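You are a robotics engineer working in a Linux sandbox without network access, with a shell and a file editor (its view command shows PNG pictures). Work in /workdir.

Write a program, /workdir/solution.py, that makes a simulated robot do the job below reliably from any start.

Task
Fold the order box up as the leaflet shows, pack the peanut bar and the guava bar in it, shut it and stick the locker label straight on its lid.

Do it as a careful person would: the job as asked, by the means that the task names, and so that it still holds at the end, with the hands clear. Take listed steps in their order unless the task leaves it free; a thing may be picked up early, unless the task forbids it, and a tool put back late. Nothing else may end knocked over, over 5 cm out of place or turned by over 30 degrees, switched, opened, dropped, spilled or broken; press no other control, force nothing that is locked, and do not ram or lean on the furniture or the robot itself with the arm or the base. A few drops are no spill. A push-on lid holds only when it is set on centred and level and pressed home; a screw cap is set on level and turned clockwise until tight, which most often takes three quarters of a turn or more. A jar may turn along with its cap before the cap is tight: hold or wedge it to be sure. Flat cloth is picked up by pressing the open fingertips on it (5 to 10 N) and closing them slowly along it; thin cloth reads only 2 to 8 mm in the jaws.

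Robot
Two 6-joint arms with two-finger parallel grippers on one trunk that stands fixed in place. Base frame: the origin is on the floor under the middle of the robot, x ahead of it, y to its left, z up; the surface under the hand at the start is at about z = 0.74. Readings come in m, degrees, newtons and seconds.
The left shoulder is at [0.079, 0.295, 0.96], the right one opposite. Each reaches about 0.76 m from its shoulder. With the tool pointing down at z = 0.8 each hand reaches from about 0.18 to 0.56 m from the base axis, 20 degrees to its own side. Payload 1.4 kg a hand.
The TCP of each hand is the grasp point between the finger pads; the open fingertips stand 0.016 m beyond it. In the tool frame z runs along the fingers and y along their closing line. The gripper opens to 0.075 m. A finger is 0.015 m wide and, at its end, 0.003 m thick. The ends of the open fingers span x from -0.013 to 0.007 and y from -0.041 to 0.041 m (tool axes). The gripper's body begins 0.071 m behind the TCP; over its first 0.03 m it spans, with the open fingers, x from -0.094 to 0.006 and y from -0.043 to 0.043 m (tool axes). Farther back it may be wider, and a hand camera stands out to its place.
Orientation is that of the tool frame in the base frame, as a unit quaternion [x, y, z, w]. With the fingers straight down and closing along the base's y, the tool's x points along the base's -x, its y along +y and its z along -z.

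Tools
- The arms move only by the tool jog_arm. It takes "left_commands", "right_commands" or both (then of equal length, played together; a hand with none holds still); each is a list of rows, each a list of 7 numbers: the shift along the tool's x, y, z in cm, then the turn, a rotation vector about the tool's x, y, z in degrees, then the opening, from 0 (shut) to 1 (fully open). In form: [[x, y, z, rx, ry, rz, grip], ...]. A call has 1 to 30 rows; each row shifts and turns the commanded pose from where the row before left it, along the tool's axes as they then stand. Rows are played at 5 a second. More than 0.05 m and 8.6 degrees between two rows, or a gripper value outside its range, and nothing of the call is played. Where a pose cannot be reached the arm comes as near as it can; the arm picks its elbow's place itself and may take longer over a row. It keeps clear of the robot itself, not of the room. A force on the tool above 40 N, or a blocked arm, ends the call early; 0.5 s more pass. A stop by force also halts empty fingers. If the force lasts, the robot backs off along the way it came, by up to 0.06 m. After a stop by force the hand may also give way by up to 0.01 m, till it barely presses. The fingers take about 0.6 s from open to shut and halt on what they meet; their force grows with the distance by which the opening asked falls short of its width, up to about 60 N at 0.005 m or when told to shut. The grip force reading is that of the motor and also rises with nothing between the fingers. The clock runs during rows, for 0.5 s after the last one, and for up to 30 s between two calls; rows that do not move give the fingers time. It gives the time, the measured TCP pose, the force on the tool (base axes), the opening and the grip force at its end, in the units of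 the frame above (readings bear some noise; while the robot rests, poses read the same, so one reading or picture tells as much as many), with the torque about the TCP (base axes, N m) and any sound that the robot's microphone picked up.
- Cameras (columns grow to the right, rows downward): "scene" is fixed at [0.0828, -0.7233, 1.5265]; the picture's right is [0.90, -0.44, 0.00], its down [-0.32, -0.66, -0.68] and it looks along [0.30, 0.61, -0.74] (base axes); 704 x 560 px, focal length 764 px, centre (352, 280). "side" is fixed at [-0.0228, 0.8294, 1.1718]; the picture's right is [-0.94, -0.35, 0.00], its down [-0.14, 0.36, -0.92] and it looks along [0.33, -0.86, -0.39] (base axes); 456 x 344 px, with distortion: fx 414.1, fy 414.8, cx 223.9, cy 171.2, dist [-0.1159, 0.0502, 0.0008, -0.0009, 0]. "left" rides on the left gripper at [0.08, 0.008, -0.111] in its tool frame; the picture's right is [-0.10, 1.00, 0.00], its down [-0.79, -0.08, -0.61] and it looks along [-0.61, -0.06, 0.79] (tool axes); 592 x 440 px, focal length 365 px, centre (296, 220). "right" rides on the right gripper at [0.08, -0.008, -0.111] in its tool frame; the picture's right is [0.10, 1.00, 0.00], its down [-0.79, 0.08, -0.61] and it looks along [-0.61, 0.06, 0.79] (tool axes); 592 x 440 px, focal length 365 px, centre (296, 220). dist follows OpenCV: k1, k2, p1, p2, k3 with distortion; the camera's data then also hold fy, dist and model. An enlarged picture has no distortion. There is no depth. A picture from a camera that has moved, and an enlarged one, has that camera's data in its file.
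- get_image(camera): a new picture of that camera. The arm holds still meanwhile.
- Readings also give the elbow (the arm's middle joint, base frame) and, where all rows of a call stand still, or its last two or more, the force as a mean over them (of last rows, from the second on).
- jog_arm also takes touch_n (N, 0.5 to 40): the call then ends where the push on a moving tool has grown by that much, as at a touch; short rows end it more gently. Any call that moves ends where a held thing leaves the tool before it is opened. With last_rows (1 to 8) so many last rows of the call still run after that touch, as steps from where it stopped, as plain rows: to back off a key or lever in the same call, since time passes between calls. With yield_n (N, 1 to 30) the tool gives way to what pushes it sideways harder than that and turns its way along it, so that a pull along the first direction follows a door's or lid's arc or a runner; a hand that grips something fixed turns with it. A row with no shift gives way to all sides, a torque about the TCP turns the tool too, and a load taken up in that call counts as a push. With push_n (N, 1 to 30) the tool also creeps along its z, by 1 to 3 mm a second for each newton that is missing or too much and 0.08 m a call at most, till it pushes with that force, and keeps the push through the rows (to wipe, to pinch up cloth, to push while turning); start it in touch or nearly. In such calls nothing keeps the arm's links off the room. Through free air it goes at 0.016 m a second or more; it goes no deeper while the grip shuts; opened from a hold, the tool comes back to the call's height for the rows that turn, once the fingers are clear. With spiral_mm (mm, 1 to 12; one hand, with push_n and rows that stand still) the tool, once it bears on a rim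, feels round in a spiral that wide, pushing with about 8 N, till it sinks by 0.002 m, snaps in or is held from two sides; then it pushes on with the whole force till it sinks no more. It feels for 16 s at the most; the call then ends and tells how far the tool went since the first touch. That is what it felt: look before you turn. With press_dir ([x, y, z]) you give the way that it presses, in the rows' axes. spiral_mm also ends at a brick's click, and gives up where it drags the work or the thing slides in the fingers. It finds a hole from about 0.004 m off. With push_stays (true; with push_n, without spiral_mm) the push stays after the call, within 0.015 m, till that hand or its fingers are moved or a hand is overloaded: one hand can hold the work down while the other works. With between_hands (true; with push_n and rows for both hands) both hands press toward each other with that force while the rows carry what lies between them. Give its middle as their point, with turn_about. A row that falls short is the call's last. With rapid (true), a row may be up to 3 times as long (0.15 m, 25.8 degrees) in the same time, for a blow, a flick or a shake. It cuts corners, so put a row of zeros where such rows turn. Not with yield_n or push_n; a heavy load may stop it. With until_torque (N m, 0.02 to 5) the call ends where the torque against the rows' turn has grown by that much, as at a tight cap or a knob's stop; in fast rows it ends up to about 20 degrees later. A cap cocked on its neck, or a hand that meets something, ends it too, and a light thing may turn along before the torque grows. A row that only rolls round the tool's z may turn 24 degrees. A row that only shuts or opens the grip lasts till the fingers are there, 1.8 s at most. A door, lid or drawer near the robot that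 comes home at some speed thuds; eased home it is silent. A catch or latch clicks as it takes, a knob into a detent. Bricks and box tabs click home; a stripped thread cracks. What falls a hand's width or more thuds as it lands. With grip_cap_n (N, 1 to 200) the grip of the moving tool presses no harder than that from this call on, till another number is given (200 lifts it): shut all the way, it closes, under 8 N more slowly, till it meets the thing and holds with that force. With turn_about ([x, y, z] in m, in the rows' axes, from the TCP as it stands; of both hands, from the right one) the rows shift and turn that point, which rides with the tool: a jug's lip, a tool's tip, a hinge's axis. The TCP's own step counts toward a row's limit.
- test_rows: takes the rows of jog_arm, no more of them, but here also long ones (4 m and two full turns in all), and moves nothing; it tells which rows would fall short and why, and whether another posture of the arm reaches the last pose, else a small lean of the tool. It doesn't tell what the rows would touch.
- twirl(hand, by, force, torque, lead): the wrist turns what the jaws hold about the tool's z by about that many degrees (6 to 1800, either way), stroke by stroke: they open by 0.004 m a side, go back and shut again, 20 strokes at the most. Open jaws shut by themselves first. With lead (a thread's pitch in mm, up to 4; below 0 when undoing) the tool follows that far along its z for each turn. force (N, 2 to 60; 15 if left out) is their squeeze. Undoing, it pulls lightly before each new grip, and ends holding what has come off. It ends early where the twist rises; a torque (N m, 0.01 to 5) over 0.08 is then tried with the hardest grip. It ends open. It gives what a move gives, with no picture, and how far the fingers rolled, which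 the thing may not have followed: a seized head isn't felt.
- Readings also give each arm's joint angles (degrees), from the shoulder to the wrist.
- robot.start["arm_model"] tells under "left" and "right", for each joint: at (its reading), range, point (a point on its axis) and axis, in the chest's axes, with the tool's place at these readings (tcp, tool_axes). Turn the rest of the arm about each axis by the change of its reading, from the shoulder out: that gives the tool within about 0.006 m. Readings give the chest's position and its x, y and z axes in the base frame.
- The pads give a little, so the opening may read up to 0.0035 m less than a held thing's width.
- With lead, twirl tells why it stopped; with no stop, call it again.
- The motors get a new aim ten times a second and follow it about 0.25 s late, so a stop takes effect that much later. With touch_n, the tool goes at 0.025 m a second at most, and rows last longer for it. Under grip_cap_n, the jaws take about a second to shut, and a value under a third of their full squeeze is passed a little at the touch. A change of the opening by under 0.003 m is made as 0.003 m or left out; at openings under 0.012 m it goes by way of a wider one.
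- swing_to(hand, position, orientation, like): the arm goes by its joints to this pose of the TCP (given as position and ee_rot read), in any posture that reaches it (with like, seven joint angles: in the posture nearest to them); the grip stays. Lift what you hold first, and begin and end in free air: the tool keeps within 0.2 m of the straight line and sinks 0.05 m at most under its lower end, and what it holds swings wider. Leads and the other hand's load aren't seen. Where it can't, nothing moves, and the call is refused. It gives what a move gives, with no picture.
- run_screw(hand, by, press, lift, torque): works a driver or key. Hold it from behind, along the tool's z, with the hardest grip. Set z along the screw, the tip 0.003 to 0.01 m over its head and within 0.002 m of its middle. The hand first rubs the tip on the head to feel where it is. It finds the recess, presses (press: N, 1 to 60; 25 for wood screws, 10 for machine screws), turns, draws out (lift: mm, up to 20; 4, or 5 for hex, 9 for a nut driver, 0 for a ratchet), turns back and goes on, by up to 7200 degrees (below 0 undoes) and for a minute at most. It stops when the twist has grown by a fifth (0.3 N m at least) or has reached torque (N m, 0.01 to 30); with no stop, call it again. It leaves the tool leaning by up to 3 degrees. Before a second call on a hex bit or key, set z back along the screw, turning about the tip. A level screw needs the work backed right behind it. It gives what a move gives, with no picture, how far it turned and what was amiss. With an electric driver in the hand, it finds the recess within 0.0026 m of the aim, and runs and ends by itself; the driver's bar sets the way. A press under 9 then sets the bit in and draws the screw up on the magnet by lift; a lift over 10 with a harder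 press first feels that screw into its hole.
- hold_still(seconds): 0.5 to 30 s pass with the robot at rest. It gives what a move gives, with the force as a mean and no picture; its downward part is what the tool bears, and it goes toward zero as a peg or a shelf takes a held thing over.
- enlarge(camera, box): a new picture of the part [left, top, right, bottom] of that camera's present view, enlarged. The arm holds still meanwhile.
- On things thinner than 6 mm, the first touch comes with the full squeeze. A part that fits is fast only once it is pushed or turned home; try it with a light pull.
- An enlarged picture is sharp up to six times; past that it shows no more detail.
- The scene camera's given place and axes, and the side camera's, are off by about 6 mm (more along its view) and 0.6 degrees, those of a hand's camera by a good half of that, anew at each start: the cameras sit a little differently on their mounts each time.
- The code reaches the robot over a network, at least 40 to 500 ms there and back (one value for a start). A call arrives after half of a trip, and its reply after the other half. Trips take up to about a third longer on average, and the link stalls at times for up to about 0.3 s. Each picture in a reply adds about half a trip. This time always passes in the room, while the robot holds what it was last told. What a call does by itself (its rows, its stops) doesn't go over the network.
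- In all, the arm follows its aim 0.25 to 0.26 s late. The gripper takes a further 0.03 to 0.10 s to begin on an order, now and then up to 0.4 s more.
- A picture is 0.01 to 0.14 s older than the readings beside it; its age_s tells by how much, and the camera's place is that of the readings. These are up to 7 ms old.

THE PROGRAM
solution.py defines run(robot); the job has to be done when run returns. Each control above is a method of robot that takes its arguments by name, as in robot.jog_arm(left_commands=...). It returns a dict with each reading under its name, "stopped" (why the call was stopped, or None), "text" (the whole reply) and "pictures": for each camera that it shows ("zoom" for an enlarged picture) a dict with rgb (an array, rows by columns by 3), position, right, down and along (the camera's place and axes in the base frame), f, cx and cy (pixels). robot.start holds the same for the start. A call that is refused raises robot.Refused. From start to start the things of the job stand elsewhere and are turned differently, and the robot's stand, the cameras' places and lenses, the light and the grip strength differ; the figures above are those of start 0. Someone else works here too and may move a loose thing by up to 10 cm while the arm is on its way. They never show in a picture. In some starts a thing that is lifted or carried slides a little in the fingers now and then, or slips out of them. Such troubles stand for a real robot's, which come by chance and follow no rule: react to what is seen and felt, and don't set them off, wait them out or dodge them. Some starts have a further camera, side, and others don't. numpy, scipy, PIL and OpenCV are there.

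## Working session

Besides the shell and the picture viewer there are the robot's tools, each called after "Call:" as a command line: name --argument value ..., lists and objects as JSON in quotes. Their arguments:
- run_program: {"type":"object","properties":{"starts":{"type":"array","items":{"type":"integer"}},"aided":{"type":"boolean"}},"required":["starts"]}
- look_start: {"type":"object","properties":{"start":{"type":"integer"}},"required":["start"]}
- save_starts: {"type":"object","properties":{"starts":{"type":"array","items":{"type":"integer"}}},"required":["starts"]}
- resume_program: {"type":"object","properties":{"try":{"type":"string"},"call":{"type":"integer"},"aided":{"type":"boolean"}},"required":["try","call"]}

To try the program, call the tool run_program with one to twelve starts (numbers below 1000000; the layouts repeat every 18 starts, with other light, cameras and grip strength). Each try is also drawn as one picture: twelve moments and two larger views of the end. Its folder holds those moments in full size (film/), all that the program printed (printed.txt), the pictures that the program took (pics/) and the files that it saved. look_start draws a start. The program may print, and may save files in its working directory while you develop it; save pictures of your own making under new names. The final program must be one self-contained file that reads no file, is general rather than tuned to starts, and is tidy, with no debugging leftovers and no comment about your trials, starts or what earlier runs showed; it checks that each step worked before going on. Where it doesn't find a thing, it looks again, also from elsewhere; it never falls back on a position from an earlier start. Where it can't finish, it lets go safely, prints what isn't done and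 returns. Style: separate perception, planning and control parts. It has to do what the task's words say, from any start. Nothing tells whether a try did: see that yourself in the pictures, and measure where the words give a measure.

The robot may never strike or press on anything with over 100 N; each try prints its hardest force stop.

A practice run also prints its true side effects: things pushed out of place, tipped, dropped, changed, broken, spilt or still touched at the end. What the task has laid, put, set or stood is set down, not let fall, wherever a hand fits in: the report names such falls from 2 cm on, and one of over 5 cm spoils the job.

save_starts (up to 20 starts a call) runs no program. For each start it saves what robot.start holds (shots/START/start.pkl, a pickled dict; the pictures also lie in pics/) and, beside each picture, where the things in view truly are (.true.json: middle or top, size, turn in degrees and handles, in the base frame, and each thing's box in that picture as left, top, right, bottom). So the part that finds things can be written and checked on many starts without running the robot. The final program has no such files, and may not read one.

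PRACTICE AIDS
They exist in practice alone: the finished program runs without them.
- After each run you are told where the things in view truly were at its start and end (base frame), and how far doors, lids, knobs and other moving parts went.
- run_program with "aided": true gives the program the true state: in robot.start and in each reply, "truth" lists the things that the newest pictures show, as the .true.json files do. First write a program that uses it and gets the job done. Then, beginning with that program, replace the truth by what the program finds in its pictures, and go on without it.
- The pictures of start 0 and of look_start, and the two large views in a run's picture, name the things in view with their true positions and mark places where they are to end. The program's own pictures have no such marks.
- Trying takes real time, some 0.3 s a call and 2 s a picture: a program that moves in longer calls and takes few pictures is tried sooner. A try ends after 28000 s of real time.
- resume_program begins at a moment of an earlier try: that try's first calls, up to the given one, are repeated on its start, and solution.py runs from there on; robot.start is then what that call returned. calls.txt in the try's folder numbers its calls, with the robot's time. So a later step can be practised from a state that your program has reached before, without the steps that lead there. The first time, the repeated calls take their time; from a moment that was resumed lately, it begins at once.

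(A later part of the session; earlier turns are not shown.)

```bash
cd /workdir && cat src/c2_vision.py src/c3_things.py; ls dev; cat dev/*.py
```

```text
# ==============================================================================================
# PERCEPTION: the box and its creases by their edges, the other things by their colours
# ==============================================================================================

COARSE = 4  # pixels to one of those in which areas are compared


class View:
    """A picture, in colours that make the table white, and the place that it was taken from."""

    def __init__(self, picture, place, white, doubt=(0.2, 0.02), robot=np.zeros((0, 4))):
        self.place, self.f, self.centre = place, picture["f"], np.array([picture["cx"], picture["cy"]])
        self.image = (cv2.GaussianBlur(picture["rgb"].astype(np.float32), (0, 0), 0.7) + 4) / np.float32(white)
        self.doubt = doubt  # by how many mm and degrees the place may be off
        self.robot, self.cardness = self._areas(robot)

    def _areas(self, balls):
        """Coarse maps: of where the robot is in the picture, and of card (1) against other things (-1)."""
        colours = self.image[::COARSE, ::COARSE]
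        middles, card = apply(inv(self.place), balls[:, :3]), is_card(colours)
        tangents = np.sqrt(np.maximum(dot(middles, middles) - balls[:, 3] ** 2, 0))
        robot = ~card & (self.rays() @ middles.T > np.where(tangents > 0.03, tangents, np.inf)).any(axis=2)
        return np.float32(robot), np.float32(np.where(card, 1, (robot | (colours[..., 1] < 0.3)) - 1))

    def rays(self):
        """The sight lines of the coarse maps, in the camera's axes."""
        pixels = np.indices(self.image.shape[1::-1]).T[::COARSE, ::COARSE]
        return unit(np.dstack([(pixels - self.centre) / self.f, np.ones(pixels.shape[:2])]))

    def project(self, points):
        seen = apply(inv(self.place), points)
        return self.centre + self.f * seen[..., :2] / np.maximum(seen[..., 2:], 0.001)

    def sample(self, pixels, image=None):
        """The values at pixels that are given as an array of rows; near zero outside the picture."""
        return cv2.remap(self.image if image is None else image, np.clip(pixels, -9, 9999).astype(np.float32), None,
                         cv2.INTER_LINEAR, borderValue=(1e-3,) * 3)


def tints(colours):
    """How far the colours are from white toward yellow, and from yellow toward red."""
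    return np.log(colours[..., 0] / colours[..., 2]), np.log(colours[..., 0] / colours[..., 1])


def is_card(colours):
    warm, red = tints(colours)
    return (warm > 0.24) & (warm < 0.8) & (np.abs(red - 0.39 * warm) < 0.075) & (colours[..., 1] > 0.12)


def hull_planes(outline, count=14):
    """The lines round a panel, as rows (a, b, c) with a x + b y + c > 0 inside."""
    corners = cv2.convexHull(outline[:, :2].astype(np.float32))[:, 0]
    inward = unit((np.roll(corners, -1, axis=0) - corners) @ [[0, 1], [-1, 0]])
    return np.resize(np.column_stack([inward, -(corners * inward).sum(axis=1)]), (count, 3))


def lineage(name):
    return [name] + lineage(PANELS[name].parent) if name in PANELS else []


NAMES = list(PANELS)
BORDERS = np.array([hull_planes(panel.outline) for panel in PANELS.values()], np.float32)
CARRIES = np.array([[crease in lineage(name) for name in NAMES] for crease in NAMES])
EDGE_PANEL = np.concatenate([[i] * len(panel.edges) for i, panel in enumerate(PANELS.values())])
EDGES = np.vstack([panel.edges for panel in PANELS.values()])


def cast(frames, eye, points):
    """For each panel and each sight line to a point, the share of the way at which they meet."""
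    axes = frames[:, :3, :3]
    start = np.einsum("pi,pij->pj", eye - frames[:, :3, 3], axes).astype(np.float32)[..., None]
    way = np.swapaxes(axes, 1, 2).astype(np.float32) @ (points - eye).T.astype(np.float32)
    share = -start[:, 2] / (way[:, 2] + 1e-9)
    spot = start + share[:, None] * way
    spot[:, 2] = 1
    return np.where(((BORDERS @ spot).min(axis=1) > 0) & (share > 0), share, np.inf)


class Sighting:
    """The edges of the box that a view should show, and where within some mm of there it shows them."""

    def __init__(self, view, frames, reach, stride=1):
        frames, eye = np.array(list(frames.values())), view.place[:3, 3]
        panel, edges = EDGE_PANEL[::stride], EDGES[::stride]
        axes, cut = frames[panel, :3, :3], edges[:, 6] > 0
        points = np.einsum("nij,nj->ni", axes, edges[:, :3]) + frames[panel, :3, 3]
        outward, ray = np.einsum("nij,nj->ni", axes, edges[:, 3:6]), unit(points - eye)
        face = axes[..., 2] * -np.sign(dot(axes[..., 2], ray))[:, None]
        across = np.cross(ray, np.cross(face, outward))
        length, across = np.linalg.norm(across, axis=1), unit(across)
        points = points + np.where(cut[:, None], face, across) * CARD / 2
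        before = cast(frames, eye, points - 0.002 * across)
        before[panel, np.arange(len(panel))] = np.inf
        free = np.isinf(cast(frames, eye, points + 0.005 * across).min(axis=0))
        pixels = view.project(points)
        keep = ((before.min(axis=0) > 0.999) & (cut | free) & (length > 0.25) & (dot(across, outward) > 0.2)
                & ((pixels > 2) & (pixels < np.array(view.image.shape[1::-1]) - 3)).all(axis=1))
        keep[0] = True
        self.panel, self.points, self.across, self.length = panel[keep], points[keep], across[keep], length[keep] * stride
        strip = np.maximum(0, -dot(face, across) * cut)[keep] * CARD / MM
        self._match(view, pixels[keep], strip, free[keep], reach)

    def _match(self, view, pixels, strip, free, reach):
        """Goes across each edge, from the card's face outward, to where its colour ends."""
        normal = view.project(self.points + MM * self.across) - pixels
        self.pixel = 1 / np.maximum(np.linalg.norm(normal, axis=1), 1e-6)
        step, rows = np.maximum(reach / 10, 0.7 * self.pixel), np.arange(len(pixels))
        spots = pixels[:, None] + (normal * step[:, None])[:, None] * np.arange(-15, 26)[:, None]
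        line, robot = view.sample(spots), view.sample(spots / COARSE, view.robot) > 0.5
        at, card = np.arange(4, 27), is_card(line)
        offsets = np.outer(step, at - 15)
        contrast = np.abs((line[:, at + 1] - line[:, at - 1]) / line[:, at - 3]).max(axis=2)
        unrest = np.abs(line[:, at - 4, 1] / line[:, at - 3, 1] - 1)
        beyond = np.minimum(at + 3 + np.round(strip / step).astype(int)[:, None], 40)
        able = card[:, at - 3] & card[:, at - 4] & ~(robot[:, at + 4] & (line[:, at + 4, 1] < 0.5)) & ~(free[:, None] & card[rows[:, None], beyond])
        able &= (contrast > 0.04 + 2.5 * unrest) & (np.abs(offsets) <= reach + step[:, None] / 2)
        able[:, 1:-1] &= (contrast[:, 1:-1] >= contrast[:, :-2]) & (contrast[:, 1:-1] >= contrast[:, 2:])
        merit = able * np.minimum(contrast, 0.15) * (1 - 0.5 * np.abs(offsets) / (reach + step[:, None]))
        best = 1 + merit[:, 1:-1].argmax(axis=1)
        a, b, c = (contrast[rows, best + i] for i in (-1, 0, 1))
        self.offset = offsets[rows, best] + step * np.clip((a - c) / np.minimum(2 * (a - 2 * b + c), -1e-6), -1, 1)
        self.found = able[rows, best]
        self.blur = strip * (strip < 2 * np.maximum(self.pixel, step))
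        self.covered = ~self.found & (robot[:, 10] | robot[:, 20] | ~card[:, 10] & (line[:, 10, 1] < 0.35))

    def score(self, reach):
        """For each edge point, how well the picture bears it out; the dark robot may cover it."""
        return self.length * (self.found * (1 - 0.6 * np.minimum(1, (self.offset / reach) ** 2)) - 0.4 * ~self.covered)


def covered_card(view, frames):
    """The square mm of card in a view that the box's panels cover, less those of other things."""
    mask = np.zeros_like(view.cardness)
    for name, frame in frames.items():
        corners = view.project(apply(frame, PANELS[name].outline)) / COARSE
        cv2.fillPoly(mask, [np.int32(np.round(np.clip(corners, -9999, 9999)))], 1.0)
    return (mask * view.cardness).sum() * (COARSE * gap(view.place, frames["bottom"])[0] / view.f / MM) ** 2


AREA = 60  # the square mm of silhouette that count as much as one edge point
MARGIN = 5  # the edge points by which a guess has to beat the state that is expected
FOCUS = pose(p=(0.0, 0.0, 0.13))  # a camera's misplacement is reckoned at this point before it


def misplaced(place, values):
    return place @ FOCUS @ nudge(values) @ inv(FOCUS)


class Fit:
    """The place of the box, its creases and the places of the cameras, drawn onto the edges in pictures."""

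    def __init__(self, views, box, angles):
        self.views, self.box, self.angles = views, box, dict(angles)
        self.given = [view.place for view in views]
        self.nudges = np.zeros((len(views), 6))

    def sightings(self, reach, stride=1, **moved):
        frames = panel_frames({**self.angles, **moved}, self.box)
        return [Sighting(view, frames, reach, stride) for view in self.views]

    def score(self, reach, **moved):
        """How well edges and silhouettes agree with the pictures if these creases are so."""
        frames = panel_frames({**self.angles, **moved}, self.box)
        return sum(Sighting(view, frames, reach, 2).score(reach).sum() + covered_card(view, frames) / AREA for view in self.views)

    def choose(self, states, reach):
        """Takes the best of these states of some creases, if it is clearly better than the present one."""
        scores = [self.score(reach) + MARGIN] + [self.score(reach, **state) for state in states]
        self.angles.update([{}, *states][np.argmax(scores)])

    def refine(self, reaches, box_doubt, crease_doubts):
        """Each doubt tells by how many mm or degrees that value may be off."""
        creases = [NAMES.index(name) for name in crease_doubts]
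        doubts = np.r_[box_doubt, box_doubt, box_doubt / 2, list(crease_doubts.values()),
                       np.repeat([view.doubt for view in self.views], 3)]
        shared = 3 + len(creases)
        values = np.r_[np.zeros(shared), self.nudges.ravel()]
        for reach in reaches:
            firmness, pull = np.diag(doubts ** -2.0), -values / doubts ** 2
            frames = panel_frames(self.angles, self.box)
            for i, (view, seen) in enumerate(zip(self.views, self.sightings(reach))):
                points, across, offset, panel = (a[seen.found] for a in (seen.points, seen.across, seen.offset, seen.panel))

                def turning(frame, pivot):
                    return np.cross(points - apply(frame, pivot), across) @ frame[:3, :3] * np.radians(1) / MM

                J = np.zeros((len(points), len(values)))
                J[:, :2], J[:, 2] = across[:, :2], turning(self.box, 0 * Z)[:, 2]
                for column, (name, crease) in enumerate(zip(crease_doubts, creases), 3):
                    J[:, column] = turning(frames[name], PANELS[name].pivot) @ PANELS[name].axis * CARRIES[crease, panel]
                J[:, shared + 6 * i:][:, :6] = -np.hstack([across @ view.place[:3, :3], turning(view.place, FOCUS[:3, 3])])
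                spread = (np.maximum(0.5 * seen.pixel, reach / 5) + seen.blur)[seen.found]
                weight = seen.length[seen.found] / (spread ** 2 + offset ** 2 / 3) / 10
                firmness, pull = firmness + J.T * weight @ J, pull + J.T * weight @ offset
            change = np.linalg.solve(firmness, pull)
            values, self.box = values + change, slid(self.box, change)
            self.angles.update({name: np.clip(self.angles[name] + by, *bend_range(name)) for name, by in zip(crease_doubts, change[3:])})
            self.nudges = values[shared:].reshape(-1, 6)
            for view, given, by in zip(self.views, self.given, self.nudges):
                view.place = misplaced(given, by)
        self.spread = np.linalg.inv(firmness)
        return self

    def support(self, names=NAMES):
        """How many edge points of these panels are found where they should be, and what share that is."""
        good = total = 0.0
        for seen in self.sightings(2.5):
            own = np.isin(seen.panel, [NAMES.index(name) for name in names]) * seen.length
            good, total = good + own @ seen.found, total + own @ ~seen.covered
        return good, good / (total + 1)


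def guesses(name):
    """The states in which a crease may be after it has been worked; those of a side wall go together."""
    if name.endswith("outer"):
        sprung = [(outer, *rest) for outer in np.arange(0, 91, 7.5) for rest in ((1, 1), (14, 1), (36, 62), (50, 63), (55, 35))]
        return [dict(zip(side_panels(name.split()[0]), state)) for state in sprung + [(90, 70, 110), (90, 90, 90)]]
    return [] if name.endswith(("top", "inner")) else [{name: angle} for angle in np.arange(*bend_range(name), 5)]


def fit_box(views, box, angles, doubtful, fast=(), reach=8):
    """The doubtful creases may be at any angle, the fast ones are as given, and the others are about so."""
    fit = Fit(views, box, angles)
    doubts = {name: 8.0 if name in doubtful else 3.0 if abs(angles[name]) > 5 else 0.5 for name in NAMES if name not in fast}
    fit.refine((reach, (reach + 5) / 2, 5), reach, doubts)
    for name in doubtful:
        fit.choose(guesses(name), 4)
        fit.refine((5, 3), 3, doubts)
    return fit.refine((4, 3, 2), 3, doubts)
def grid(xs, ys, z):
    return np.stack(np.broadcast_arrays(xs[:, None], ys, z), axis=-1)


WORK_AREA = grid(np.arange(0.15, 0.65, 0.012), np.arange(-0.33, 0.33, 0.012), TABLE).reshape(-1, 1, 3)


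def table_colour(picture):
    view = View(picture, camera_pose(picture), 1.0)
    colours = view.sample(view.project(WORK_AREA))[:, 0]
    colours = colours[colours[:, 2] > 0.8 * np.percentile(colours[colours[:, 2] > 1, 2], 90)]
    return np.median(colours, axis=0)


def search_box(views, angles, yaws):
    """The pose in which the box, folded as it is, has card inside its edges and none outside."""
    frames, edges = np.array(list(panel_frames(angles).values()))[EDGE_PANEL], EDGES
    rims = [np.einsum("nij,nj->ni", frames[:, :3, :3], edges[:, :3] + by * edges[:, 3:6]) + frames[:, :3, 3] for by in (-0.011, 0.011)]
    scores = 0.0
    for view in views:
        inner, outer = (rim[edges[:, 6] > 0][::6] for rim in rims)
        mask = np.maximum(is_card(view.image), 0.5 * (view.image[..., 1] < 0.4)).astype(np.float32) - 0.5
        scores += np.array([sum(sign * view.sample(view.project(WORK_AREA + rim @ rot(Z, yaw).T), mask).sum(axis=1)
                                for sign, rim in ((2, inner), (-1, outer))) for yaw in yaws])
    turn, spot = np.unravel_index(scores.argmax(), scores.shape)
    return pose(rot(Z, yaws[turn]), WORK_AREA[spot, 0] + Z * CARD / 2)


def align_to_blank(view, box):
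    """Roughly, the place from which the flat blank would have the silhouette that a view shows."""
    cell, middle = 0.004, 100
    blank = np.full((2 * middle, 2 * middle), -1.0)
    for panel in PANELS.values():
        cv2.fillPoly(blank, [np.int32(np.round(panel.outline[:, 1::-1] / cell + middle))], 1.0)
    blank, cardness = cv2.GaussianBlur(blank, (0, 0), 2.5), view.cardness[::3, ::3]
< truncated lines 265-367 >
...{t['name']:t for t in (T if isinstance(T,list) else T['things'])})
    return o
def overlay(view,frames=None,seen=None,col=(0,255,0),im=None):
    if im is None: im=np.ascontiguousarray(np.clip(view.image*200,0,255).astype(np.uint8)[...,::-1])
    for n,q in PANELS.items() if frames else ():
        P=apply(frames[n],q.outline)
        if apply(inv(view.place),P)[:,2].min()>0.01: cv2.polylines(im,[np.round(view.project(P)*8).astype(np.int32)],True,col,1,cv2.LINE_AA,3)
    if seen is not None:
        for uv,f,c in zip(view.project(seen.points+seen.across*(seen.offset*seen.found*MM)[:,None]),seen.found,seen.covered): cv2.circle(im,tuple(np.round(np.clip(uv,-99,999)*8).astype(int).tolist()),10,(0,255,0) if f else (255,128,0) if c else (0,0,255),-1,cv2.LINE_AA,3)
    return im
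def montage(ims,tags=None,n=None,W=None):
    n=n or (min(3,len(ims)) if len(ims)!=4 else 2); W=W or min(700,1400//n); H=W*3//4; o=np.zeros((H*-(-len(ims)//n),W*n,3),np.uint8)
    for i,im in enumerate(ims):
        f=min(W/im.shape[1],H/im.shape[0]); im=cv2.resize(im,None,fx=f,fy=f,interpolation=cv2.INTER_AREA)[:H,:W].copy()
        if tags: cv2.putText(im,str(tags[i]),(4,16),0,.5,(0,255,255),1)
        o[i//n*H:i//n*H+im.shape[0],i%n*W:i%n*W+im.shape[1]]=im
    cv2.imwrite('/workdir/tmp/m.png',o)
DBG=[]
ROBOT=None; RESUME=None; OVERRIDE=False; STOP=None; DEVTRIES=None; WATCH={}
class D: pass
def dev_init():
    global V; V=D(); V.n=0; V.t=0; V.fresh=0; V.truth={}; V.G=None; V.looks=[]; V.pics=[]; V.places={}; V.shown={}; V.stage=0; V.tb=None
def log(*a):
    t=re.sub(r'np\.(float|int)\d+\(([^)]*)\)',r'\2',' '.join(map(str,a))).replace('array','')
    if DRY: OUT.append(t)
    else: open('log.txt','a').write(f'{V.n} {V.t:.0f}s {t}\n')
OUT=[]
def note(r):
    for t in r.get('truth') or []: V.truth[t['name']]=dict(t,n=V.n)
    V.t=r.get('t',V.t)
def patch(cls,name):
    old=getattr(cls,name)
    def deco(f): setattr(cls,name,lambda *a,**k:f(old,*a,**k))
    return deco
@patch(Body,'call')
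def _(old,s,name,**kw):
    V.n+=1
    if DRY:
        for a in s.arms.values(): a.q=a.aimed_q.copy(); a.opening=a.aimed_opening
        V.t+=.7+.2*len(kw.get('left_commands') or kw.get('right_commands') or [])+kw.get('seconds',0)
        return dict(stopped=None,text='')
    if name not in('get_image','enlarge'): V.fresh=V.n
    r=old(s,name,**kw); note(r)
    if name=='enlarge': p=r['pictures']['zoom']; V.pics.append((V.n,kw['camera'],p['f'],p['cx'],p['cy']))
    elif 'left_position' in r:
        for l in r['text'].split('\n'):
            if l and not l.startswith(('t:','left_','right_','chest','left joints','right joints','stops so')): log('  >>',l[:110])
    return r
def fresh(n): return V.truth.get(n,{'n':-1})['n']>=V.fresh
def truebox(w):
    T=V.truth
    if not fresh('order box'): return None,0
    b=T['order box']; a=b['yaw']+90; c=np.array(b['centre']); A=[];Bq=[]; tip=np.degrees(np.arcsin(np.clip((c[2]-.7415)/.0565,0,1))) if b['tilt']>2 and V.stage<=3 else 0.
    if tip and b['tilt']<40: tip=b['tilt']
    f=lambda u:.0565+(u-.0565)*cos(tip)
    if w.box is not None: a0=yawof(w.box); a=a0+wrap(a-a0,180)
    for n,p in (('left outer wall',(0,.0932)),('right outer wall',(0,-.0932)),('front wall',(-.0565,0)),('back wall',(.0565,0))):
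        if fresh('order box '+n): A.append(p); Bq.append(T['order box '+n]['pivot'][:2])
    A=np.array(A+[(0,0.)]);A[:,0]=f(A[:,0]);Bq=np.array(Bq+[c[:2]])
    if len(A)>3:
        a0,b0=A-A.mean(0),Bq-Bq.mean(0); a2=np.degrees(np.arctan2((a0[:,0]*b0[:,1]-a0[:,1]*b0[:,0]).sum(),(a0*b0).sum())); a+=np.clip(wrap(a2-a),-.5,.5)
    R=rot(Z,a); return pose(R,[*(Bq-A@R[:2,:2].T).mean(0),.7415]),tip
def trueangles(w):
    B,tip=truebox(w); A={k:V.truth['order box '+v]['now'] for k,v in TN.items() if fresh('order box '+v)}
    if B is not None: A['bottom']=tip
    if 'back' in A: A['back']-=tip
    return B,A
def truething(n):
    t=V.truth.get({'label':'locker label'}.get(n,n))
    return None if not t else (np.eye(4) if V.G is None else V.G)@pose(rot(Z,t['yaw']+90),t['centre'])
dpose=lambda A,B,p=360:rr([*((A-B)[:2,3]*1e3),wrap(yawof(A)-yawof(B),p)],1)
bstr=lambda B:f'{B[0,3]*1e3:.0f},{B[1,3]*1e3:.0f},{yawof(B):.1f}'
@patch(Eyes,'view')
def _(old,s,camera,*a,**k):
    v=old(s,camera,*a,**k); v.rec=dict(pic=V.pics[-1],run=os.path.basename(os.getcwd()),place=v.place,white=s.white[camera],doubt=v.doubt); V.places[V.n]=v.place; V.views.append(v) if hasattr(V,'views') else 0; return v
@patch(Fit,'support')
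def _(old,s,*a):
    r=old(s,*a)
    if not a and 'V' in globals(): V.sup=r
    return r
@patch(Eyes,'look')
def _(old,s,*a,**k):
    w=s.world
    if DRY: w.worked=set(); return 0.
    rec=dict(box=w.box,angles=dict(w.angles),worked=set(w.worked),k=k,stage=V.stage,arms={x:(m.true_joints,m.opening,m.model.values) for x,m in s.body.arms.items()}); V.views=[]; err=None; t0=time.process_time()
    try: d=old(s,*a,**k)
    except Failure as e: err=e; d=0.
    B,A=trueangles(w); rec.update(n=V.n,views=[v.rec for v in V.views],est=(w.box,dict(w.angles))); del V.views; t=''; bad=False
    if B is not None and V.G is not None:
        B=V.G@B; bad=apart(B,w.box)>.005; t=f' E{dpose(w.box,B)}'*int(apart(B,w.box)>.0025); tl=V.truth['order box']['tilt']; t+=f' TILT{tl}'*(tl>1)
    rec['true']=(B if V.G is not None else None,A); V.looks.append(rec)
    for n in NAMES:
        e=w.angles[n]; x=A.get(n); wrong=x is not None and abs(e-x)>(12 if n.endswith(('top','inner')) else 5)
        if wrong or abs((e if x is None else x)-V.shown.get(n,0))>(1.5 if n in('front','back') else 2.5): t+=f' {ab(n)}={e:.0f}?' if x is None else f' {ab(n)}={x:.0f}'+f'(!{e:.0f})'*int(wrong); V.shown[n]=e if x is None else x
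        if wrong and OVERRIDE: w.angles[n]=x
    if V.tb is None or apart(V.tb,w.box)>.002: t=' box '+bstr(w.box)+t; V.tb=w.box
    if t or V.sup[1]<.55: log(f'   look {V.sup[1]:.2f}{t}')
    if OVERRIDE and (bad or err) and B is not None: w.box=B; w.worked=set(); return apart(B,rec['box'])
    if err: raise err
    return d
@patch(Eyes,'spot')
def _(old,s,camera,name,near=None,*a,**k):
    if DRY: return near
    r=old(s,camera,name,near,*a,**k); T=truething(name)
    if r is None or T is None or V.G is not None and (V.stage or np.linalg.norm((r-T)[:2,3])>.003): log('   spot',camera,name,'None' if r is None else bstr(r)+('' if T is None else ' E'+dpose(r,T,180)))
    return r
@patch(Eyes,'is_in_box')
def _(old,s,n):
    if DRY: return True
    r=old(s,n); t=V.truth[n]; log('   in box',r,rr(apply(inv(s.world.box)@V.G,t['centre'])*1e3),'yaw %.0f'%wrap(t['yaw']+90-yawof(s.world.box),180),'tilt',t['tilt']); return r
@patch(Eyes,'measure_arms')
def _(old,s):
    old(s); s.view('scene',around(s.world.box[:3,3],.1)) if V.truth else 0; B=truebox(s.world)[0]
    if B is not None: V.G=s.world.box@inv(B)
    log('   cal %.2f'%s.misfit,*(rr(a.model.values[3,:5],1) for a in s.body.arms.values()),'G',dpose(s.world.box,B) if B is not None else '')
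@patch(Eyes,'_take_shot')
def _(old,s,*a):
    r=old(s,*a)
    if not r: log('   shot failed',a,rr(V.sup,2))
    return r
@patch(Eyes,'survey')
def _(old,s):
    old(s); w=s.world; log('   edge %.3f'%w.table_edge,'leaflet',None if w.leaflet is None else bstr(w.leaflet))
def explain(P,m,touched=(),other=None):
    ch=P.arms[m.side].chain; q=ch.inverse(np.array([s.tip for s in m.steps])); o={}; op=np.array([s.opening for s in m.steps])
    for i,s in enumerate(m.steps):
        g,b=P.gaps(arm_balls(ch,q[i],s.opening),s,touched)
        for n in g:
            if g[n]<b[n].berth*.5: o[ab(n)]=min(o.get(ab(n),(99,0)),(int(g[n]*1e3),i))
    if other:
        a=P.arms[other.side]; g=ball_gaps(arm_balls(ch,q,op),arm_balls(a.chain,a.chain.inverse(other.steps[-1].tip),other.steps[-1].opening))
        if g.min()<.022: o['ARM']=(int(g.min()*1e3),int(g.argmin()))
    g=P.own_room(m.side,q,op,np.array([s.push for s in m.steps]))
    if g.min()<.015: o['OWN']=(int(g.min()*1e3),int(g.argmin()))
    mg=joint_margin(P.as_read(m.side,q)).min()
    return f'{m.side[0].upper()} {m.note} c{m.cost:.1f} '+' '.join(f'{k}:{v[0]}@{v[1]}' for k,v in o.items())+f' margin{mg:.0f}'*int(mg<8)
def why(P,moves,n=2):
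    o=[]
    for m in moves:
        ch=P.arms[m.side].chain; q=ch.inverse(np.array([s.tip for s in m.steps])); j=joint_margin(P.as_read(m.side,q)); sh=np.nan_to_num(P.own_room(m.side,q,np.array([s.opening for s in m.steps]),np.array([s.push for s in m.steps])),nan=1)
        o.append((min(j.min(),sh.min()*1e3-8),m.side,m.note,'step',int(j.argmin()),rr(q[j.argmin()]),'own',int(sh.argmin()),int(sh.min()*1e3)))
    for e in sorted(o,key=lambda e:-e[0])[:n]: log('  why %.0f'%e[0],*e[1:])
def caller():
    f=sys._getframe(3); w=f.f_locals.get('ways'); return getattr(getattr(w,'func',w),'__name__',f.f_code.co_name)
@patch(Planner,'best')
def _(old,s,moves,touched,*a,**k):
    c=caller()
    if c[0]=='_' or c=='withdraw': return old(s,moves,touched,*a,**k)
    try: m=old(s,moves,touched,*a,**k)
    except Failure:
        if c!='can_pack': why(s,moves)
        raise
    if c!='can_pack': log(' #',c,explain(s,m,touched))
    return m
@patch(Planner,'best_beside')
def _(old,s,moves,touched,other):
    m=old(s,moves,touched,other); log(' #  beside',explain(s,m,touched)); return m
@patch(Planner,'best_with_hold')
def _(old,s,moves,touched,holds):
    if caller()=='first_place_cost': return old(s,moves,touched,holds)
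    try: m,h=old(s,moves,touched,holds)
    except Failure: why(s,moves); raise
    log(' #',caller(),explain(s,m,touched,h),'| hold','same' if JOB.hands.has_hold(h) else explain(s,replace(h,steps=h.steps[-1:]),h.pinches)); return m,h
@patch(Planner,'way')
def _(old,s,side,*a,**k):
    r=old(s,side,*a,**k)
    if r[1]>4: log('   WAY',side,'%.1f'%r[1],sys._getframe(3).f_code.co_name)
    return r
@patch(Hands,'lead')
def _(old,s,side,steps):
    W=WATCH.get(V.stage)
    if DRY or not W or len(steps)<W.get('min',8): return old(s,side,steps)
    for i,st in enumerate(steps):
        old(s,side,[st]); a=s.arms[side]
        for c in W.get('cams',['scene']): JOB.eyes.view(c,around(a.tip[:3,3],W.get('r',.07)) if c not in SIDES else None)
        B,A=trueangles(s.world)
        log(f'     {i}',' '.join(f'{ab(n)}={A[n]:.0f}' for n in W['names'] if n in A),'tip',rr(apply(inv(s.world.box),a.tip[:3,3])*1e3),'e',rr((a.tip-a.aim)[:3,3]*1e3),'f',rr(a.exerted(),1),'o%.0f'%(a.opening*1e3),'' if B is None else 'B'+dpose(V.G@B,s.world.box)+' t%d'%V.truth['order box']['tilt'])
class Pk(pickle.Pickler):
    def persistent_id(s,o):
        if isinstance(o,type) and globals().get(o.__name__) is o and o.__module__==Body.__module__: return o.__name__
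        if o is ROBOT: return 'ROBOT'
class Uk(pickle.Unpickler):
    def persistent_load(s,i): return globals()[i]
def logged(act):
    def f():
        try: act()
        except Failure as e: log('  FAIL',e,[x.name for x in traceback.extract_tb(e.__traceback__) if x.name not in('f','_','<lambda>','expect')]); raise
    return f
def stages_loop(job):
    global TRIES
    st=job.stages()
    while V.stage<len(st) and V.stage!=STOP:
        what,act,done=st[V.stage]
        if not DRY: L,V.looks=V.looks,[]; Pk(open(f'ck_{V.stage}.pkl','wb')).dump((job,V)); V.looks=L
        log(f'== {V.stage} {what}'+('' if DRY else f' (real {time.time()-T0:.0f} cpu {time.process_time():.0f})'))
        job.attempt(what,logged(act),done); V.stage+=1
def final():
    for c in JOB.eyes.fixed: JOB.eyes.view(c,around(JOB.world.box[:3,3]+.04*Z,.12))
    B,A=trueangles(JOB.world); L=V.truth['locker label']
    return 'label '+rr(apply(inv(B),L['centre'])*1e3)+' yaw %.0f tilt %d'%(wrap(L['yaw']+90-yawof(B),180),L['tilt'])+''.join(f' {ab(n)}={A[n]:.0f}' for n in A if abs(A[n]-90)>2.5 and n!='bottom')
def run(robot):
    global ROBOT,JOB,V,T0; ROBOT=robot; dev_init(); T0=time.time()
    try:
        if RESUME: JOB,V=Uk(open('/workdir/runs/%s/ck_%d.pkl'%(RESUME[0].replace('_','_start'),RESUME[1]),'rb')).load()
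        else: note(robot.start); JOB=Job(robot)
        globals().get('main',stages_loop)(JOB); log('DONE' if STOP is None else 'STOPPED')
    except Exception as e: log('EXC',repr(e),[(f.name,f.lineno) for f in traceback.extract_tb(e.__traceback__) if f.name not in('f','_','<lambda>')][2:])
    if V.stage>18 and V.G is not None: log('FINAL',final())
    log(f'end real {time.time()-T0:.0f} cpu {time.process_time():.0f} pics {len(V.pics)}'); pickle.dump(dict(looks=V.looks,pics=V.pics,places=V.places),open('looks.pkl','wb'))
def dry(S,show=True,edge=None):
    global JOB,expect,ROBOT; dev_init(); OUT.clear(); ROBOT=R=D(); R.start=pickle.load(open(f'/workdir/shots/{S}/start.pkl','rb')); R.Refused=KeyError
    job=JOB=Job(R); w=job.world; V.truth={k:dict(v,n=0) for k,v in start_truth(S).items()}; w.box=truebox(w)[0]
    w.bars={n:truething(n) for n in BARS}; w.label=truething('label'); w.table_edge,w.leaflet=pickle.load(open('/workdir/tmp/lay.pkl','rb'))[S]
    job.surveyed=True; V.stage=1; expect=lambda c,o:None; job.hands.park(*SIDES)
    try: stages_loop(job)
    except Failure as e: log('EXC',e)
    log('t=%.0f calls %d'%(V.t,V.n))
    if show: print('\n'.join(OUT))
def load_looks(pat):
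    out=[]
    for d in sorted(x for p in pat.split() for x in glob.glob(f'/workdir/runs/{p}*')):
        if not os.path.exists(d+'/looks.pkl'): continue
        P=pickle.load(open(d+'/looks.pkl','rb')); files=sorted(glob.glob(d+'/pics/*_zoom.json'),key=lambda f:int(os.path.basename(f).split('_')[0]))
        m={p[0]:f for p,f in zip(P['pics'][::-1],files[::-1])}
        for r in P['looks']:
            r['id']=os.path.basename(d).replace('start','')+':%d'%r['n']
            for v in r['views']: v['file']=m.get(v['pic'][0])
            if all(v['file'] for v in r['views']): out.append(r)
    return out
def rec_balls(r):
    B=[arm_balls(Chain(s,nudge(v[3])),q,o) for s,(q,o,v) in r['arms'].items()]
    return np.vstack([np.column_stack(b) for b in B])
def rec_views(r,skip=()):
    o=[]
    for v in r['views']:
        n,cam,f,cx,cy=v['pic']
        if cam in skip: continue
        w=View(dict(rgb=cv2.imread(v['file'][:-5]+'.png')[...,::-1],f=f,cx=cx,cy=cy),v['place'],v['white'],v['doubt'],rec_balls(r)); w.cam=cam; o.append(w)
    return o
def pic(run,n):
    d=glob.glob(f'/workdir/runs/{run.replace("_","_start")}')[0]; P=pickle.load(open(d+'/looks.pkl','rb')); files=sorted(glob.glob(d+'/pics/*_zoom.png'),key=lambda f:int(os.path.basename(f).split('_')[0]))
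    (n,cam,f,cx,cy),fn=min(zip(P['pics'][::-1],files[::-1]),key=lambda e:abs(e[0][0]-n)); J=json.load(open(fn[:-4]+'.json'))
    white=[v['white'] for r in P['looks'] for v in r['views'] if v['pic'][1]==cam][0]
    v=View(dict(rgb=cv2.imread(fn)[...,::-1],f=f,cx=cx,cy=cy),P.get('places',{}).get(n,camera_pose(J)),white); v.cam=cam; v.tag=f'{run}:{n}{cam}'; return v
def show(*spec,n=None,W=None):
    vs=[pic(r,k) for r,ks in zip(spec[::2],spec[1::2]) for k in ks]; montage([overlay(v) for v in vs],[v.tag for v in vs],n,W); return vs
```

```bash
cd /workdir && cat ed.py off.py sm.py rep.sh dry.py dryall.sh tmp/sweep.py tmp/esw.py; grep -n "^def \|^class \|^[A-Z_, ]* = " src/a_geom.py
```

```text
def sub(f,a,b,n=1):
    f='/workdir/'+f; s=open(f).read(); assert s.count(a)>=1,(f,a); assert n==0 or s.count(a)==n,(f,a,s.count(a)); open(f,'w').write(s.replace(a,b))
def cut(f,a,b,new):
    """replace from the start of a up to (not including) b; b=None: to the end"""
    f='/workdir/'+f; s=open(f).read(); assert s.count(a)==1,(f,a,s.count(a)); i=s.index(a); j=len(s) if b is None else s.index(b,i+1); open(f,'w').write(s[:i]+new+s[j:])
# offline: python3 off.py script.py  (runs script inside the namespace of the current sources)
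import sys,os,types,glob; src=open(sys.argv[1]).read() if len(sys.argv)>1 and sys.argv[1]!='-' else sys.stdin.read(); os.chdir('/workdir/tmp'); sys.path.insert(0,'/workdir')
m=types.ModuleType('sol'); sys.modules['sol']=m; G=m.__dict__
for f in sorted(glob.glob('/workdir/src/*.py'))+sorted(glob.glob('/workdir/dev/*.py')): exec(compile(open(f).read(),f,'exec'),G)
G['DRY']=True; G['ROBOT']=object(); G['ARGS']=sys.argv[2:]; exec(src,G)
# compact log: python3 sm.py 088 [from_stage to_stage] [starts..]
import sys,glob,re
run=sys.argv[1]; a,b=(int(sys.argv[2]),int(sys.argv[3])) if len(sys.argv)>3 else (99,99); S=sys.argv[4:]
for d in sorted(glob.glob(f'/workdir/runs/{run}_start*'),key=lambda d:int(d.split('start')[1])):
    s=d.split('start')[1]
    if S and s not in S: continue
    st=0; o=[]
    for l in open(d+'/log.txt'):
        n,t,x=l.rstrip().split(' ',2); x=x.strip()
        if x.startswith('=='):
            st=int(x.split()[1])
            if a<=st<=b: o.append(f'[{st}]')
        elif x.startswith(('FAIL','EXC')):
            x=re.sub(r'a move ended early: |\(the readings.*|the force on the tool passed its |; the commanded.*','',x); o.append(f'**{st}@{n} '+(x[:400] if x.startswith('EXC') and 'Failure' not in x else 'EXC' if x.startswith('EXC') else x.split(' [')[0][5:80]))
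        elif x.startswith(('DONE','end real','STOPPED','FINAL')): o.append(x.replace('end real',t+' real'))
        elif a<=st<=b:
            if x.startswith('look'): x=x[9:].strip() if float(x[5:9])>.6 else x
            elif x.startswith('#'): x=re.sub(r' \(.*?\) c',' c',x); x=re.sub(r' +',' ',x.split('| hold')[0][1:].strip()); x=f'#{n} '+x
            elif x.startswith('>>'): x=x[3:].split(';')[0][:60]
            if x: o.append(x)
    print(f'S{s}:','; '.join(o))
cd /workdir; export MALLOC_MMAP_THRESHOLD_=1000000000 MALLOC_TRIM_THRESHOLD_=1000000000 OMP_NUM_THREADS=1 OPENBLAS_NUM_THREADS=1; (python3 off.py tmp/rep.py "$1" 0 2 "$2" > tmp/d1.txt &  python3 off.py tmp/rep.py "$1" 1 2 "$2" > tmp/d2.txt; wait); sort -t: -k1,1 -k2,2n tmp/d1.txt tmp/d2.txt
import sys,os,types; os.chdir('/workdir/tmp')
m=types.ModuleType('sol'); sys.modules['sol']=m; G=m.__dict__; exec(compile(open('/workdir/solution.py').read(),'solution.py','exec'),G)
G['DRY']=True; G['run'](object())
cd /workdir; export MALLOC_MMAP_THRESHOLD_=1000000000 MALLOC_TRIM_THRESHOLD_=1000000000 OMP_NUM_THREADS=1 OPENBLAS_NUM_THREADS=1; (python3 off.py tmp/dryall.py ${1:-0 1 2 3 4 5 6 7 8} > tmp/d1.txt &  python3 off.py tmp/dryall.py ${2:-9 10 11 12 13 14 15 16 17} > tmp/d2.txt; wait); cat tmp/d1.txt tmp/d2.txt
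def setup(S,y=None,x=.386):
    global JOB,ROBOT; dev_init(); ROBOT=R=D(); R.start=pickle.load(open(f'/workdir/shots/{S}/start.pkl','rb')); R.Refused=KeyError
    job=JOB=Job(R); w=job.world; V.truth={k:dict(v,n=0) for k,v in start_truth(S).items()}
    w.label=truething('label'); w.table_edge,w.leaflet=pickle.load(open('/workdir/tmp/lay.pkl','rb'))[S]; w.angles.update(front=89,back=89); w.box=work_place(w); return job
def dp(C,Rs,k):
    # C[angle][i]; smoothness k per (30 deg)^2
    ok=[np.argsort(c)[:min(400,np.isfinite(c).sum())] for c in C]; acc=C[0][ok[0]]; back=[]
    for a in range(1,len(C)):
        d=np.degrees(np.arccos(np.clip((np.einsum('aij,bij->ab',Rs[ok[a-1]],Rs[ok[a]])-1)/2,-1,1)))
        T=acc[:,None]+k*(d/30)**2; back.append(T.argmin(0)); acc=T.min(0)+C[a][ok[a]]
    i=acc.argmin(); path=[i]
    for b in back[::-1]: i=b[i]; path.append(i)
    return [ok[a][i] for a,i in enumerate(path[::-1])]
MIR=np.diag([1,-1,1.])
def mirror_local(T):
    M=pose(MIR); return M@T@M
exec(open('/workdir/tmp/sweep.py').read())
jobs=[setup(S) for S in (0,17,12)]
ways=list(product(range(-180,180,10),range(-66,11,6),range(0,70,6))); ways=[w for w in ways if np.hypot(w[1],w[2])<72]
Rs=np.array([hand(h,(a,o)) for h,a,o in ways]); angs=[-20,10,40,70,100,125,150]; C=[]; INFO=[]
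for j in jobs: j.world.angles.update({s+' front ear':-20. for s in SIDES})
name='left back ear'
for ang in angs:
    wall=np.interp(ang,[0,25,100,150],[88,91,90,84]); st={name:ang,'back':wall}; F=panel_frames({**jobs[0].world.angles,**st}); fr=F[name]; tips=[]; c0=[]; info=[]
    point=apply(fr,[.066,.09,0])+.038*unit(fr[:3,1]*[1,1,0]); point[2]=.0105
    wing=apply(F['left wing'],PANELS['left wing'].edges[:,:3]); lid=panel_block('lid',F['lid'])
    for R in Rs:
        t0=standing(R,point); t,p=against(fr,name,t0,-unit(fr[:3,2]*[1,1,0])); tips.append(t); off=gap(t,t0)[0]
        ratio=(p[0]-.0565)/max(p[1]-.09,.005); info.append([ratio,off*1e3]); c0.append(6*max(0,ratio*abs(cos(ang))-(.5 if ang<90 else .8))**2+(off/.03)**2)
    tips=np.array(tips); tot=np.array(c0); room=np.full(len(Rs),np.nan)
    for j,side in product(jobs,SIDES):
        T=j.world.box@(tips if side=='left' else mirror_local(tips)); push=1.5*fr[:3,2]*[1,SIGN[side],1]
        c,q=j.planner.costs(side,T[:,None],0.,np.tile(push,(len(T),1,1)),[Step(None,angles={side+' back ear':ang,'back':wall})],[side+' back ear'])
        tot=tot+c/6
        if j is jobs[0] and side=='left':
            ok=np.isfinite(c); room[ok]=ball_gaps(arm_balls(j.hands.arms[side].chain,q[ok,0],0.),(apply(j.world.box,wing),.0015))
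    tot=tot+np.nan_to_num(4*crowding(room,.03)); C.append(tot); INFO.append(np.column_stack([info,room*1e3]))
for k in (.5,1.5):
    for a,i in enumerate(dp(C,Rs,k)): print(angs[a],ways[i],'%.2f'%C[a][i],rr(INFO[a][i],1),'best',ways[C[a].argmin()],'%.2f'%C[a].min(),rr(INFO[a][C[a].argmin()],1))
for a,w in zip(angs,[(0,-18,48),(0,-24,48),(0,-30,42),(0,-36,30),(-10,-30,30),(-30,-30,18),(-30,-30,12)]): i=ways.index(w); print('old',a,'%.2f'%C[angs.index(a)][i],rr(INFO[angs.index(a)][i],1))
17:X, Y, Z = np.eye(3)
18:MM = 0.001
19:TABLE = 0.74
20:SIDES = ("left", "right")
21:SIGN = {"left": 1.0, "right": -1.0}
22:OTHER = {"left": "right", "right": "left"}
25:def unit(v):
30:def dot(a, b):
34:def sin(degrees):
38:def cos(degrees):
42:def rotvec(v):
47:def rot(axis, degrees):
48:    K = np.array([[0, -axis[2], axis[1]], [axis[2], 0, -axis[0]], [-axis[1], axis[0], 0]])
53:def log_rot(R):
57:def pose(R=np.eye(3), p=(0.0, 0.0, 0.0)):
58:    T = np.zeros(np.broadcast_shapes(np.shape(R)[:-2], np.shape(p)[:-1]) + (4, 4))
63:def inv(T):
67:def apply(T, points):
74:def shifted(T, by):
78:def slid(T, by):
83:def yaw_of(T):
87:def turn_about(point, axis, degrees):
88:    R = rot(axis, degrees)
92:def gap(A, B):
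98:def apart(A, B, size=0.08):
104:def blend(A, B, s):
105:    R = A[:3, :3] @ rotvec(s * log_rot(A[:3, :3].T @ B[:3, :3]))
109:def nudge(values):
114:def wrap(degrees, period=360.0):
122:ARM_BASE = {"left": np.array([0.06, 0.3, 0.96]), "right": np.array([0.06, -0.3, 0.96])}
123:LINKS = np.array([[0, 0, 0], [0.02, 0, 0], [0, 0, 0.264], [0.245, 0, 0.06], [0.074, 0, 0], [0, 0, 0]], float)
124:JOINT_AXES = np.array([Z, Y, Y, Y, Z, X])
125:FLANGE_TO_TIP = pose(np.array([-Z, Y, X]).T, (0.1823, 0.0, -0.044))
126:TCP_TO_TIP = pose(p=(0.0, 0.0, 0.016))
127:TIP_TO_TCP = inv(TCP_TO_TIP)
128:WIDEST = 0.075
129:FULL_GRIP = 200.0
130:LINK_MASSES = [(1, 1.47, (0, 0, 0.13)), (2, 0.98, (0.12, 0, 0.054)), (3, 0.47, (0.054, 0, 0.04)),
132:JOINT_STIFFNESS = np.array([80.0, 80.0, 80.0, 10.0, 10.0, 10.0])  # N m a radian
133:JOINT_LOW = np.array([-140.0, -84.0, -84.0, -84.0, -84.0, -114.0])
134:JOINT_HIGH = np.array([140.0, 114.0, 81.0, 84.0, 84.0, 114.0])
137:def joints_from_reading(side, reading):
143:def joints_to_reading(side, q):
148:def joint_margin(q):
153:class Chain:
163:            T = T @ pose(rot(axis, q[..., i]), link)
172:        F = inv(self.base) @ tip @ inv(FLANGE_TO_TIP)
175:        M = rot(Z, -np.degrees(yaw)) @ F[..., :3, :3]
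208:AS_BUILT = {side: Chain(side) for side in SIDES}  # the arms as the robot itself reckons them
```

```bash
cd /workdir && sed -n 45,125p src/c3_things.py
```

```text
    return misplaced(view.place, least_squares(misses, np.zeros(6), x_scale=np.repeat(view.doubt, 3), max_nfev=30).x)


def is_yellow(warm, red):
    return (warm - red > 0.58) & (red > 0.12)


def is_red(warm, red):
    return (red > 0.4) & (warm - red < 0.3 * red)


def is_lime(warm, red):
    return (warm - red > 0.5) & (red < 0.03)


# What is looked for: colour, size and height of the middle. Of the label it is the strip along its far edge.
LOOKS = {"peanut bar": (is_yellow, BAR, TABLE + BAR[2] / 2),
         "guava bar": (is_red, BAR, TABLE + BAR[2] / 2),
         "label": (is_lime, np.array([0.0105, 0.076, 0.0]), TABLE + FEEDER[2] + 0.0005)}
STRIP_TO_LABEL = pose(p=(-0.0178, 0.0, 0.0))


def patches(view, name, height):
    """The patches of a thing's colour that lie over the table, largest first: where each is, and its outline."""
    mask = LOOKS[name][0](*tints(view.image)) & (view.image[..., 0] > 0.15)
    bridge = int(0.007 * view.f / np.linalg.norm(view.place[:3, 3] - WORK_AREA.mean(axis=0))) * 2 + 3
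    mask = cv2.morphologyEx(cv2.medianBlur(mask.astype(np.uint8), 3), cv2.MORPH_CLOSE, np.ones((bridge, bridge), np.uint8))
    found = []
    for outline in cv2.findContours(mask, cv2.RETR_EXTERNAL, cv2.CHAIN_APPROX_SIMPLE)[0]:
        ray = view.place[:3, :3] @ np.r_[((outline.min(axis=0) + outline.max(axis=0))[0] / 2 - view.centre) / view.f, 1]
        depth = (height - view.place[2, 3]) / ray[2]
        place, area = view.place[:3, 3] + depth * ray, cv2.contourArea(outline) * (depth / view.f) ** 2
        if depth > 0 and 0.1 < place[0] < 0.82 and abs(place[1]) < 0.72 and 5e-5 < area < 0.01:
            found.append((area, pose(p=place), outline[:, 0]))
    return [entry[1:] for entry in sorted(found, key=lambda entry: -entry[0])]


def fit_thing(view, name, height):
    """The pose of a thing that lies level with its middle at this height; None if the view doesn't show it whole."""
    corners = np.array(list(product((-0.5, 0.5), repeat=3))) * LOOKS[name][1]
    ways = np.array([cos(np.arange(0, 360, 3)), sin(np.arange(0, 360, 3))])
    for start, outline in patches(view, name, height)[:3]:
        extent, pixel = (outline @ ways).max(axis=0), (inv(view.place) @ start)[2, 3] / view.f / MM

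        def misses(values):
            return ((view.project(apply(slid(start, values), corners)) @ ways).max(axis=0) - extent) * pixel - values[3]

        best = min((least_squares(misses, [0, 0, yaw, 0], loss="soft_l1", f_scale=0.7, max_nfev=25) for yaw in (-60, 1, 60)),
                   key=lambda result: result.cost)
        if np.percentile(np.abs(best.fun), 90) < 2.2 and abs(best.x[3]) < 2 + 2 * pixel:
            return slid(start, [*best.x[:2], wrap(best.x[2], 180)]) @ (STRIP_TO_LABEL if name == "label" else np.eye(4))
    return None


def find_table_edge(view):
    """The x of the table's front edge, or that of the robot's shelf if the view shows no edge before it."""
    eye, xs = view.place[:3, 3], np.arange(0.13, 0.37, 0.002)
    colours = view.sample(view.project(grid(xs, np.arange(-0.4, 0.45, 0.005), TABLE)))
    bare = ((np.abs(tints(colours)[0]) < 0.15) & (colours[..., 1] > 0.5))[5:] & (colours[:-5, :, 1] > 0.01)
    sharp = np.abs(np.log(colours[5:] / colours[:-5])).max(axis=2) > 0.12
    hidden = SHELF_FRONT + max(0.0, SHELF_FRONT - eye[0]) * (SHELF_TOP - TABLE) / (eye[2] - SHELF_TOP)
    edges = xs[2:-3][((bare & sharp).sum(axis=1) > 12 + 0.65 * bare.sum(axis=1)) & (xs[2:-3] > hidden + 0.02)]
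    return edges.max(initial=SHELF_FRONT) - 0.004


def find_leaflet(view):
    """The pose of the middle of the leaflet's foot, the nearest long dark line on the table; None if there is none."""
    spots, feet = grid(np.arange(-0.2, 0.25, 0.002), np.arange(-0.44, 0.44, 0.002), 0.0), []
    for yaw in np.arange(-30, 30, 1.0):
        frame = pose(rot(Z, yaw), (0.7, 0.05, TABLE))
        colours = cv2.blur(view.sample(view.project(apply(frame, spots))), (9, 1))
        shade = np.log(colours[..., 1])
        dark = (np.minimum(shade[:-10], shade[10:]) - shade[6:-4] > 0.025) & (colours[6:-4, :, 1] > 0.01)
        share = cv2.blur((dark & ~is_card(colours[6:-4])).astype(np.float32), (191, 1), borderType=cv2.BORDER_CONSTANT)
        feet += [(row.max(), frame @ pose(p=spots[i + 6, int(np.median(np.flatnonzero(row > row.max() - 0.01)))]))
                 for i, row in enumerate(share) if row.max() > 0.65]
    nearest = min((foot[0, 3] for _, foot in feet), default=0)
    return max((entry for entry in feet if entry[1][0, 3] < nearest + 0.03), key=lambda entry: entry[0], default=(0, None))[1]
```

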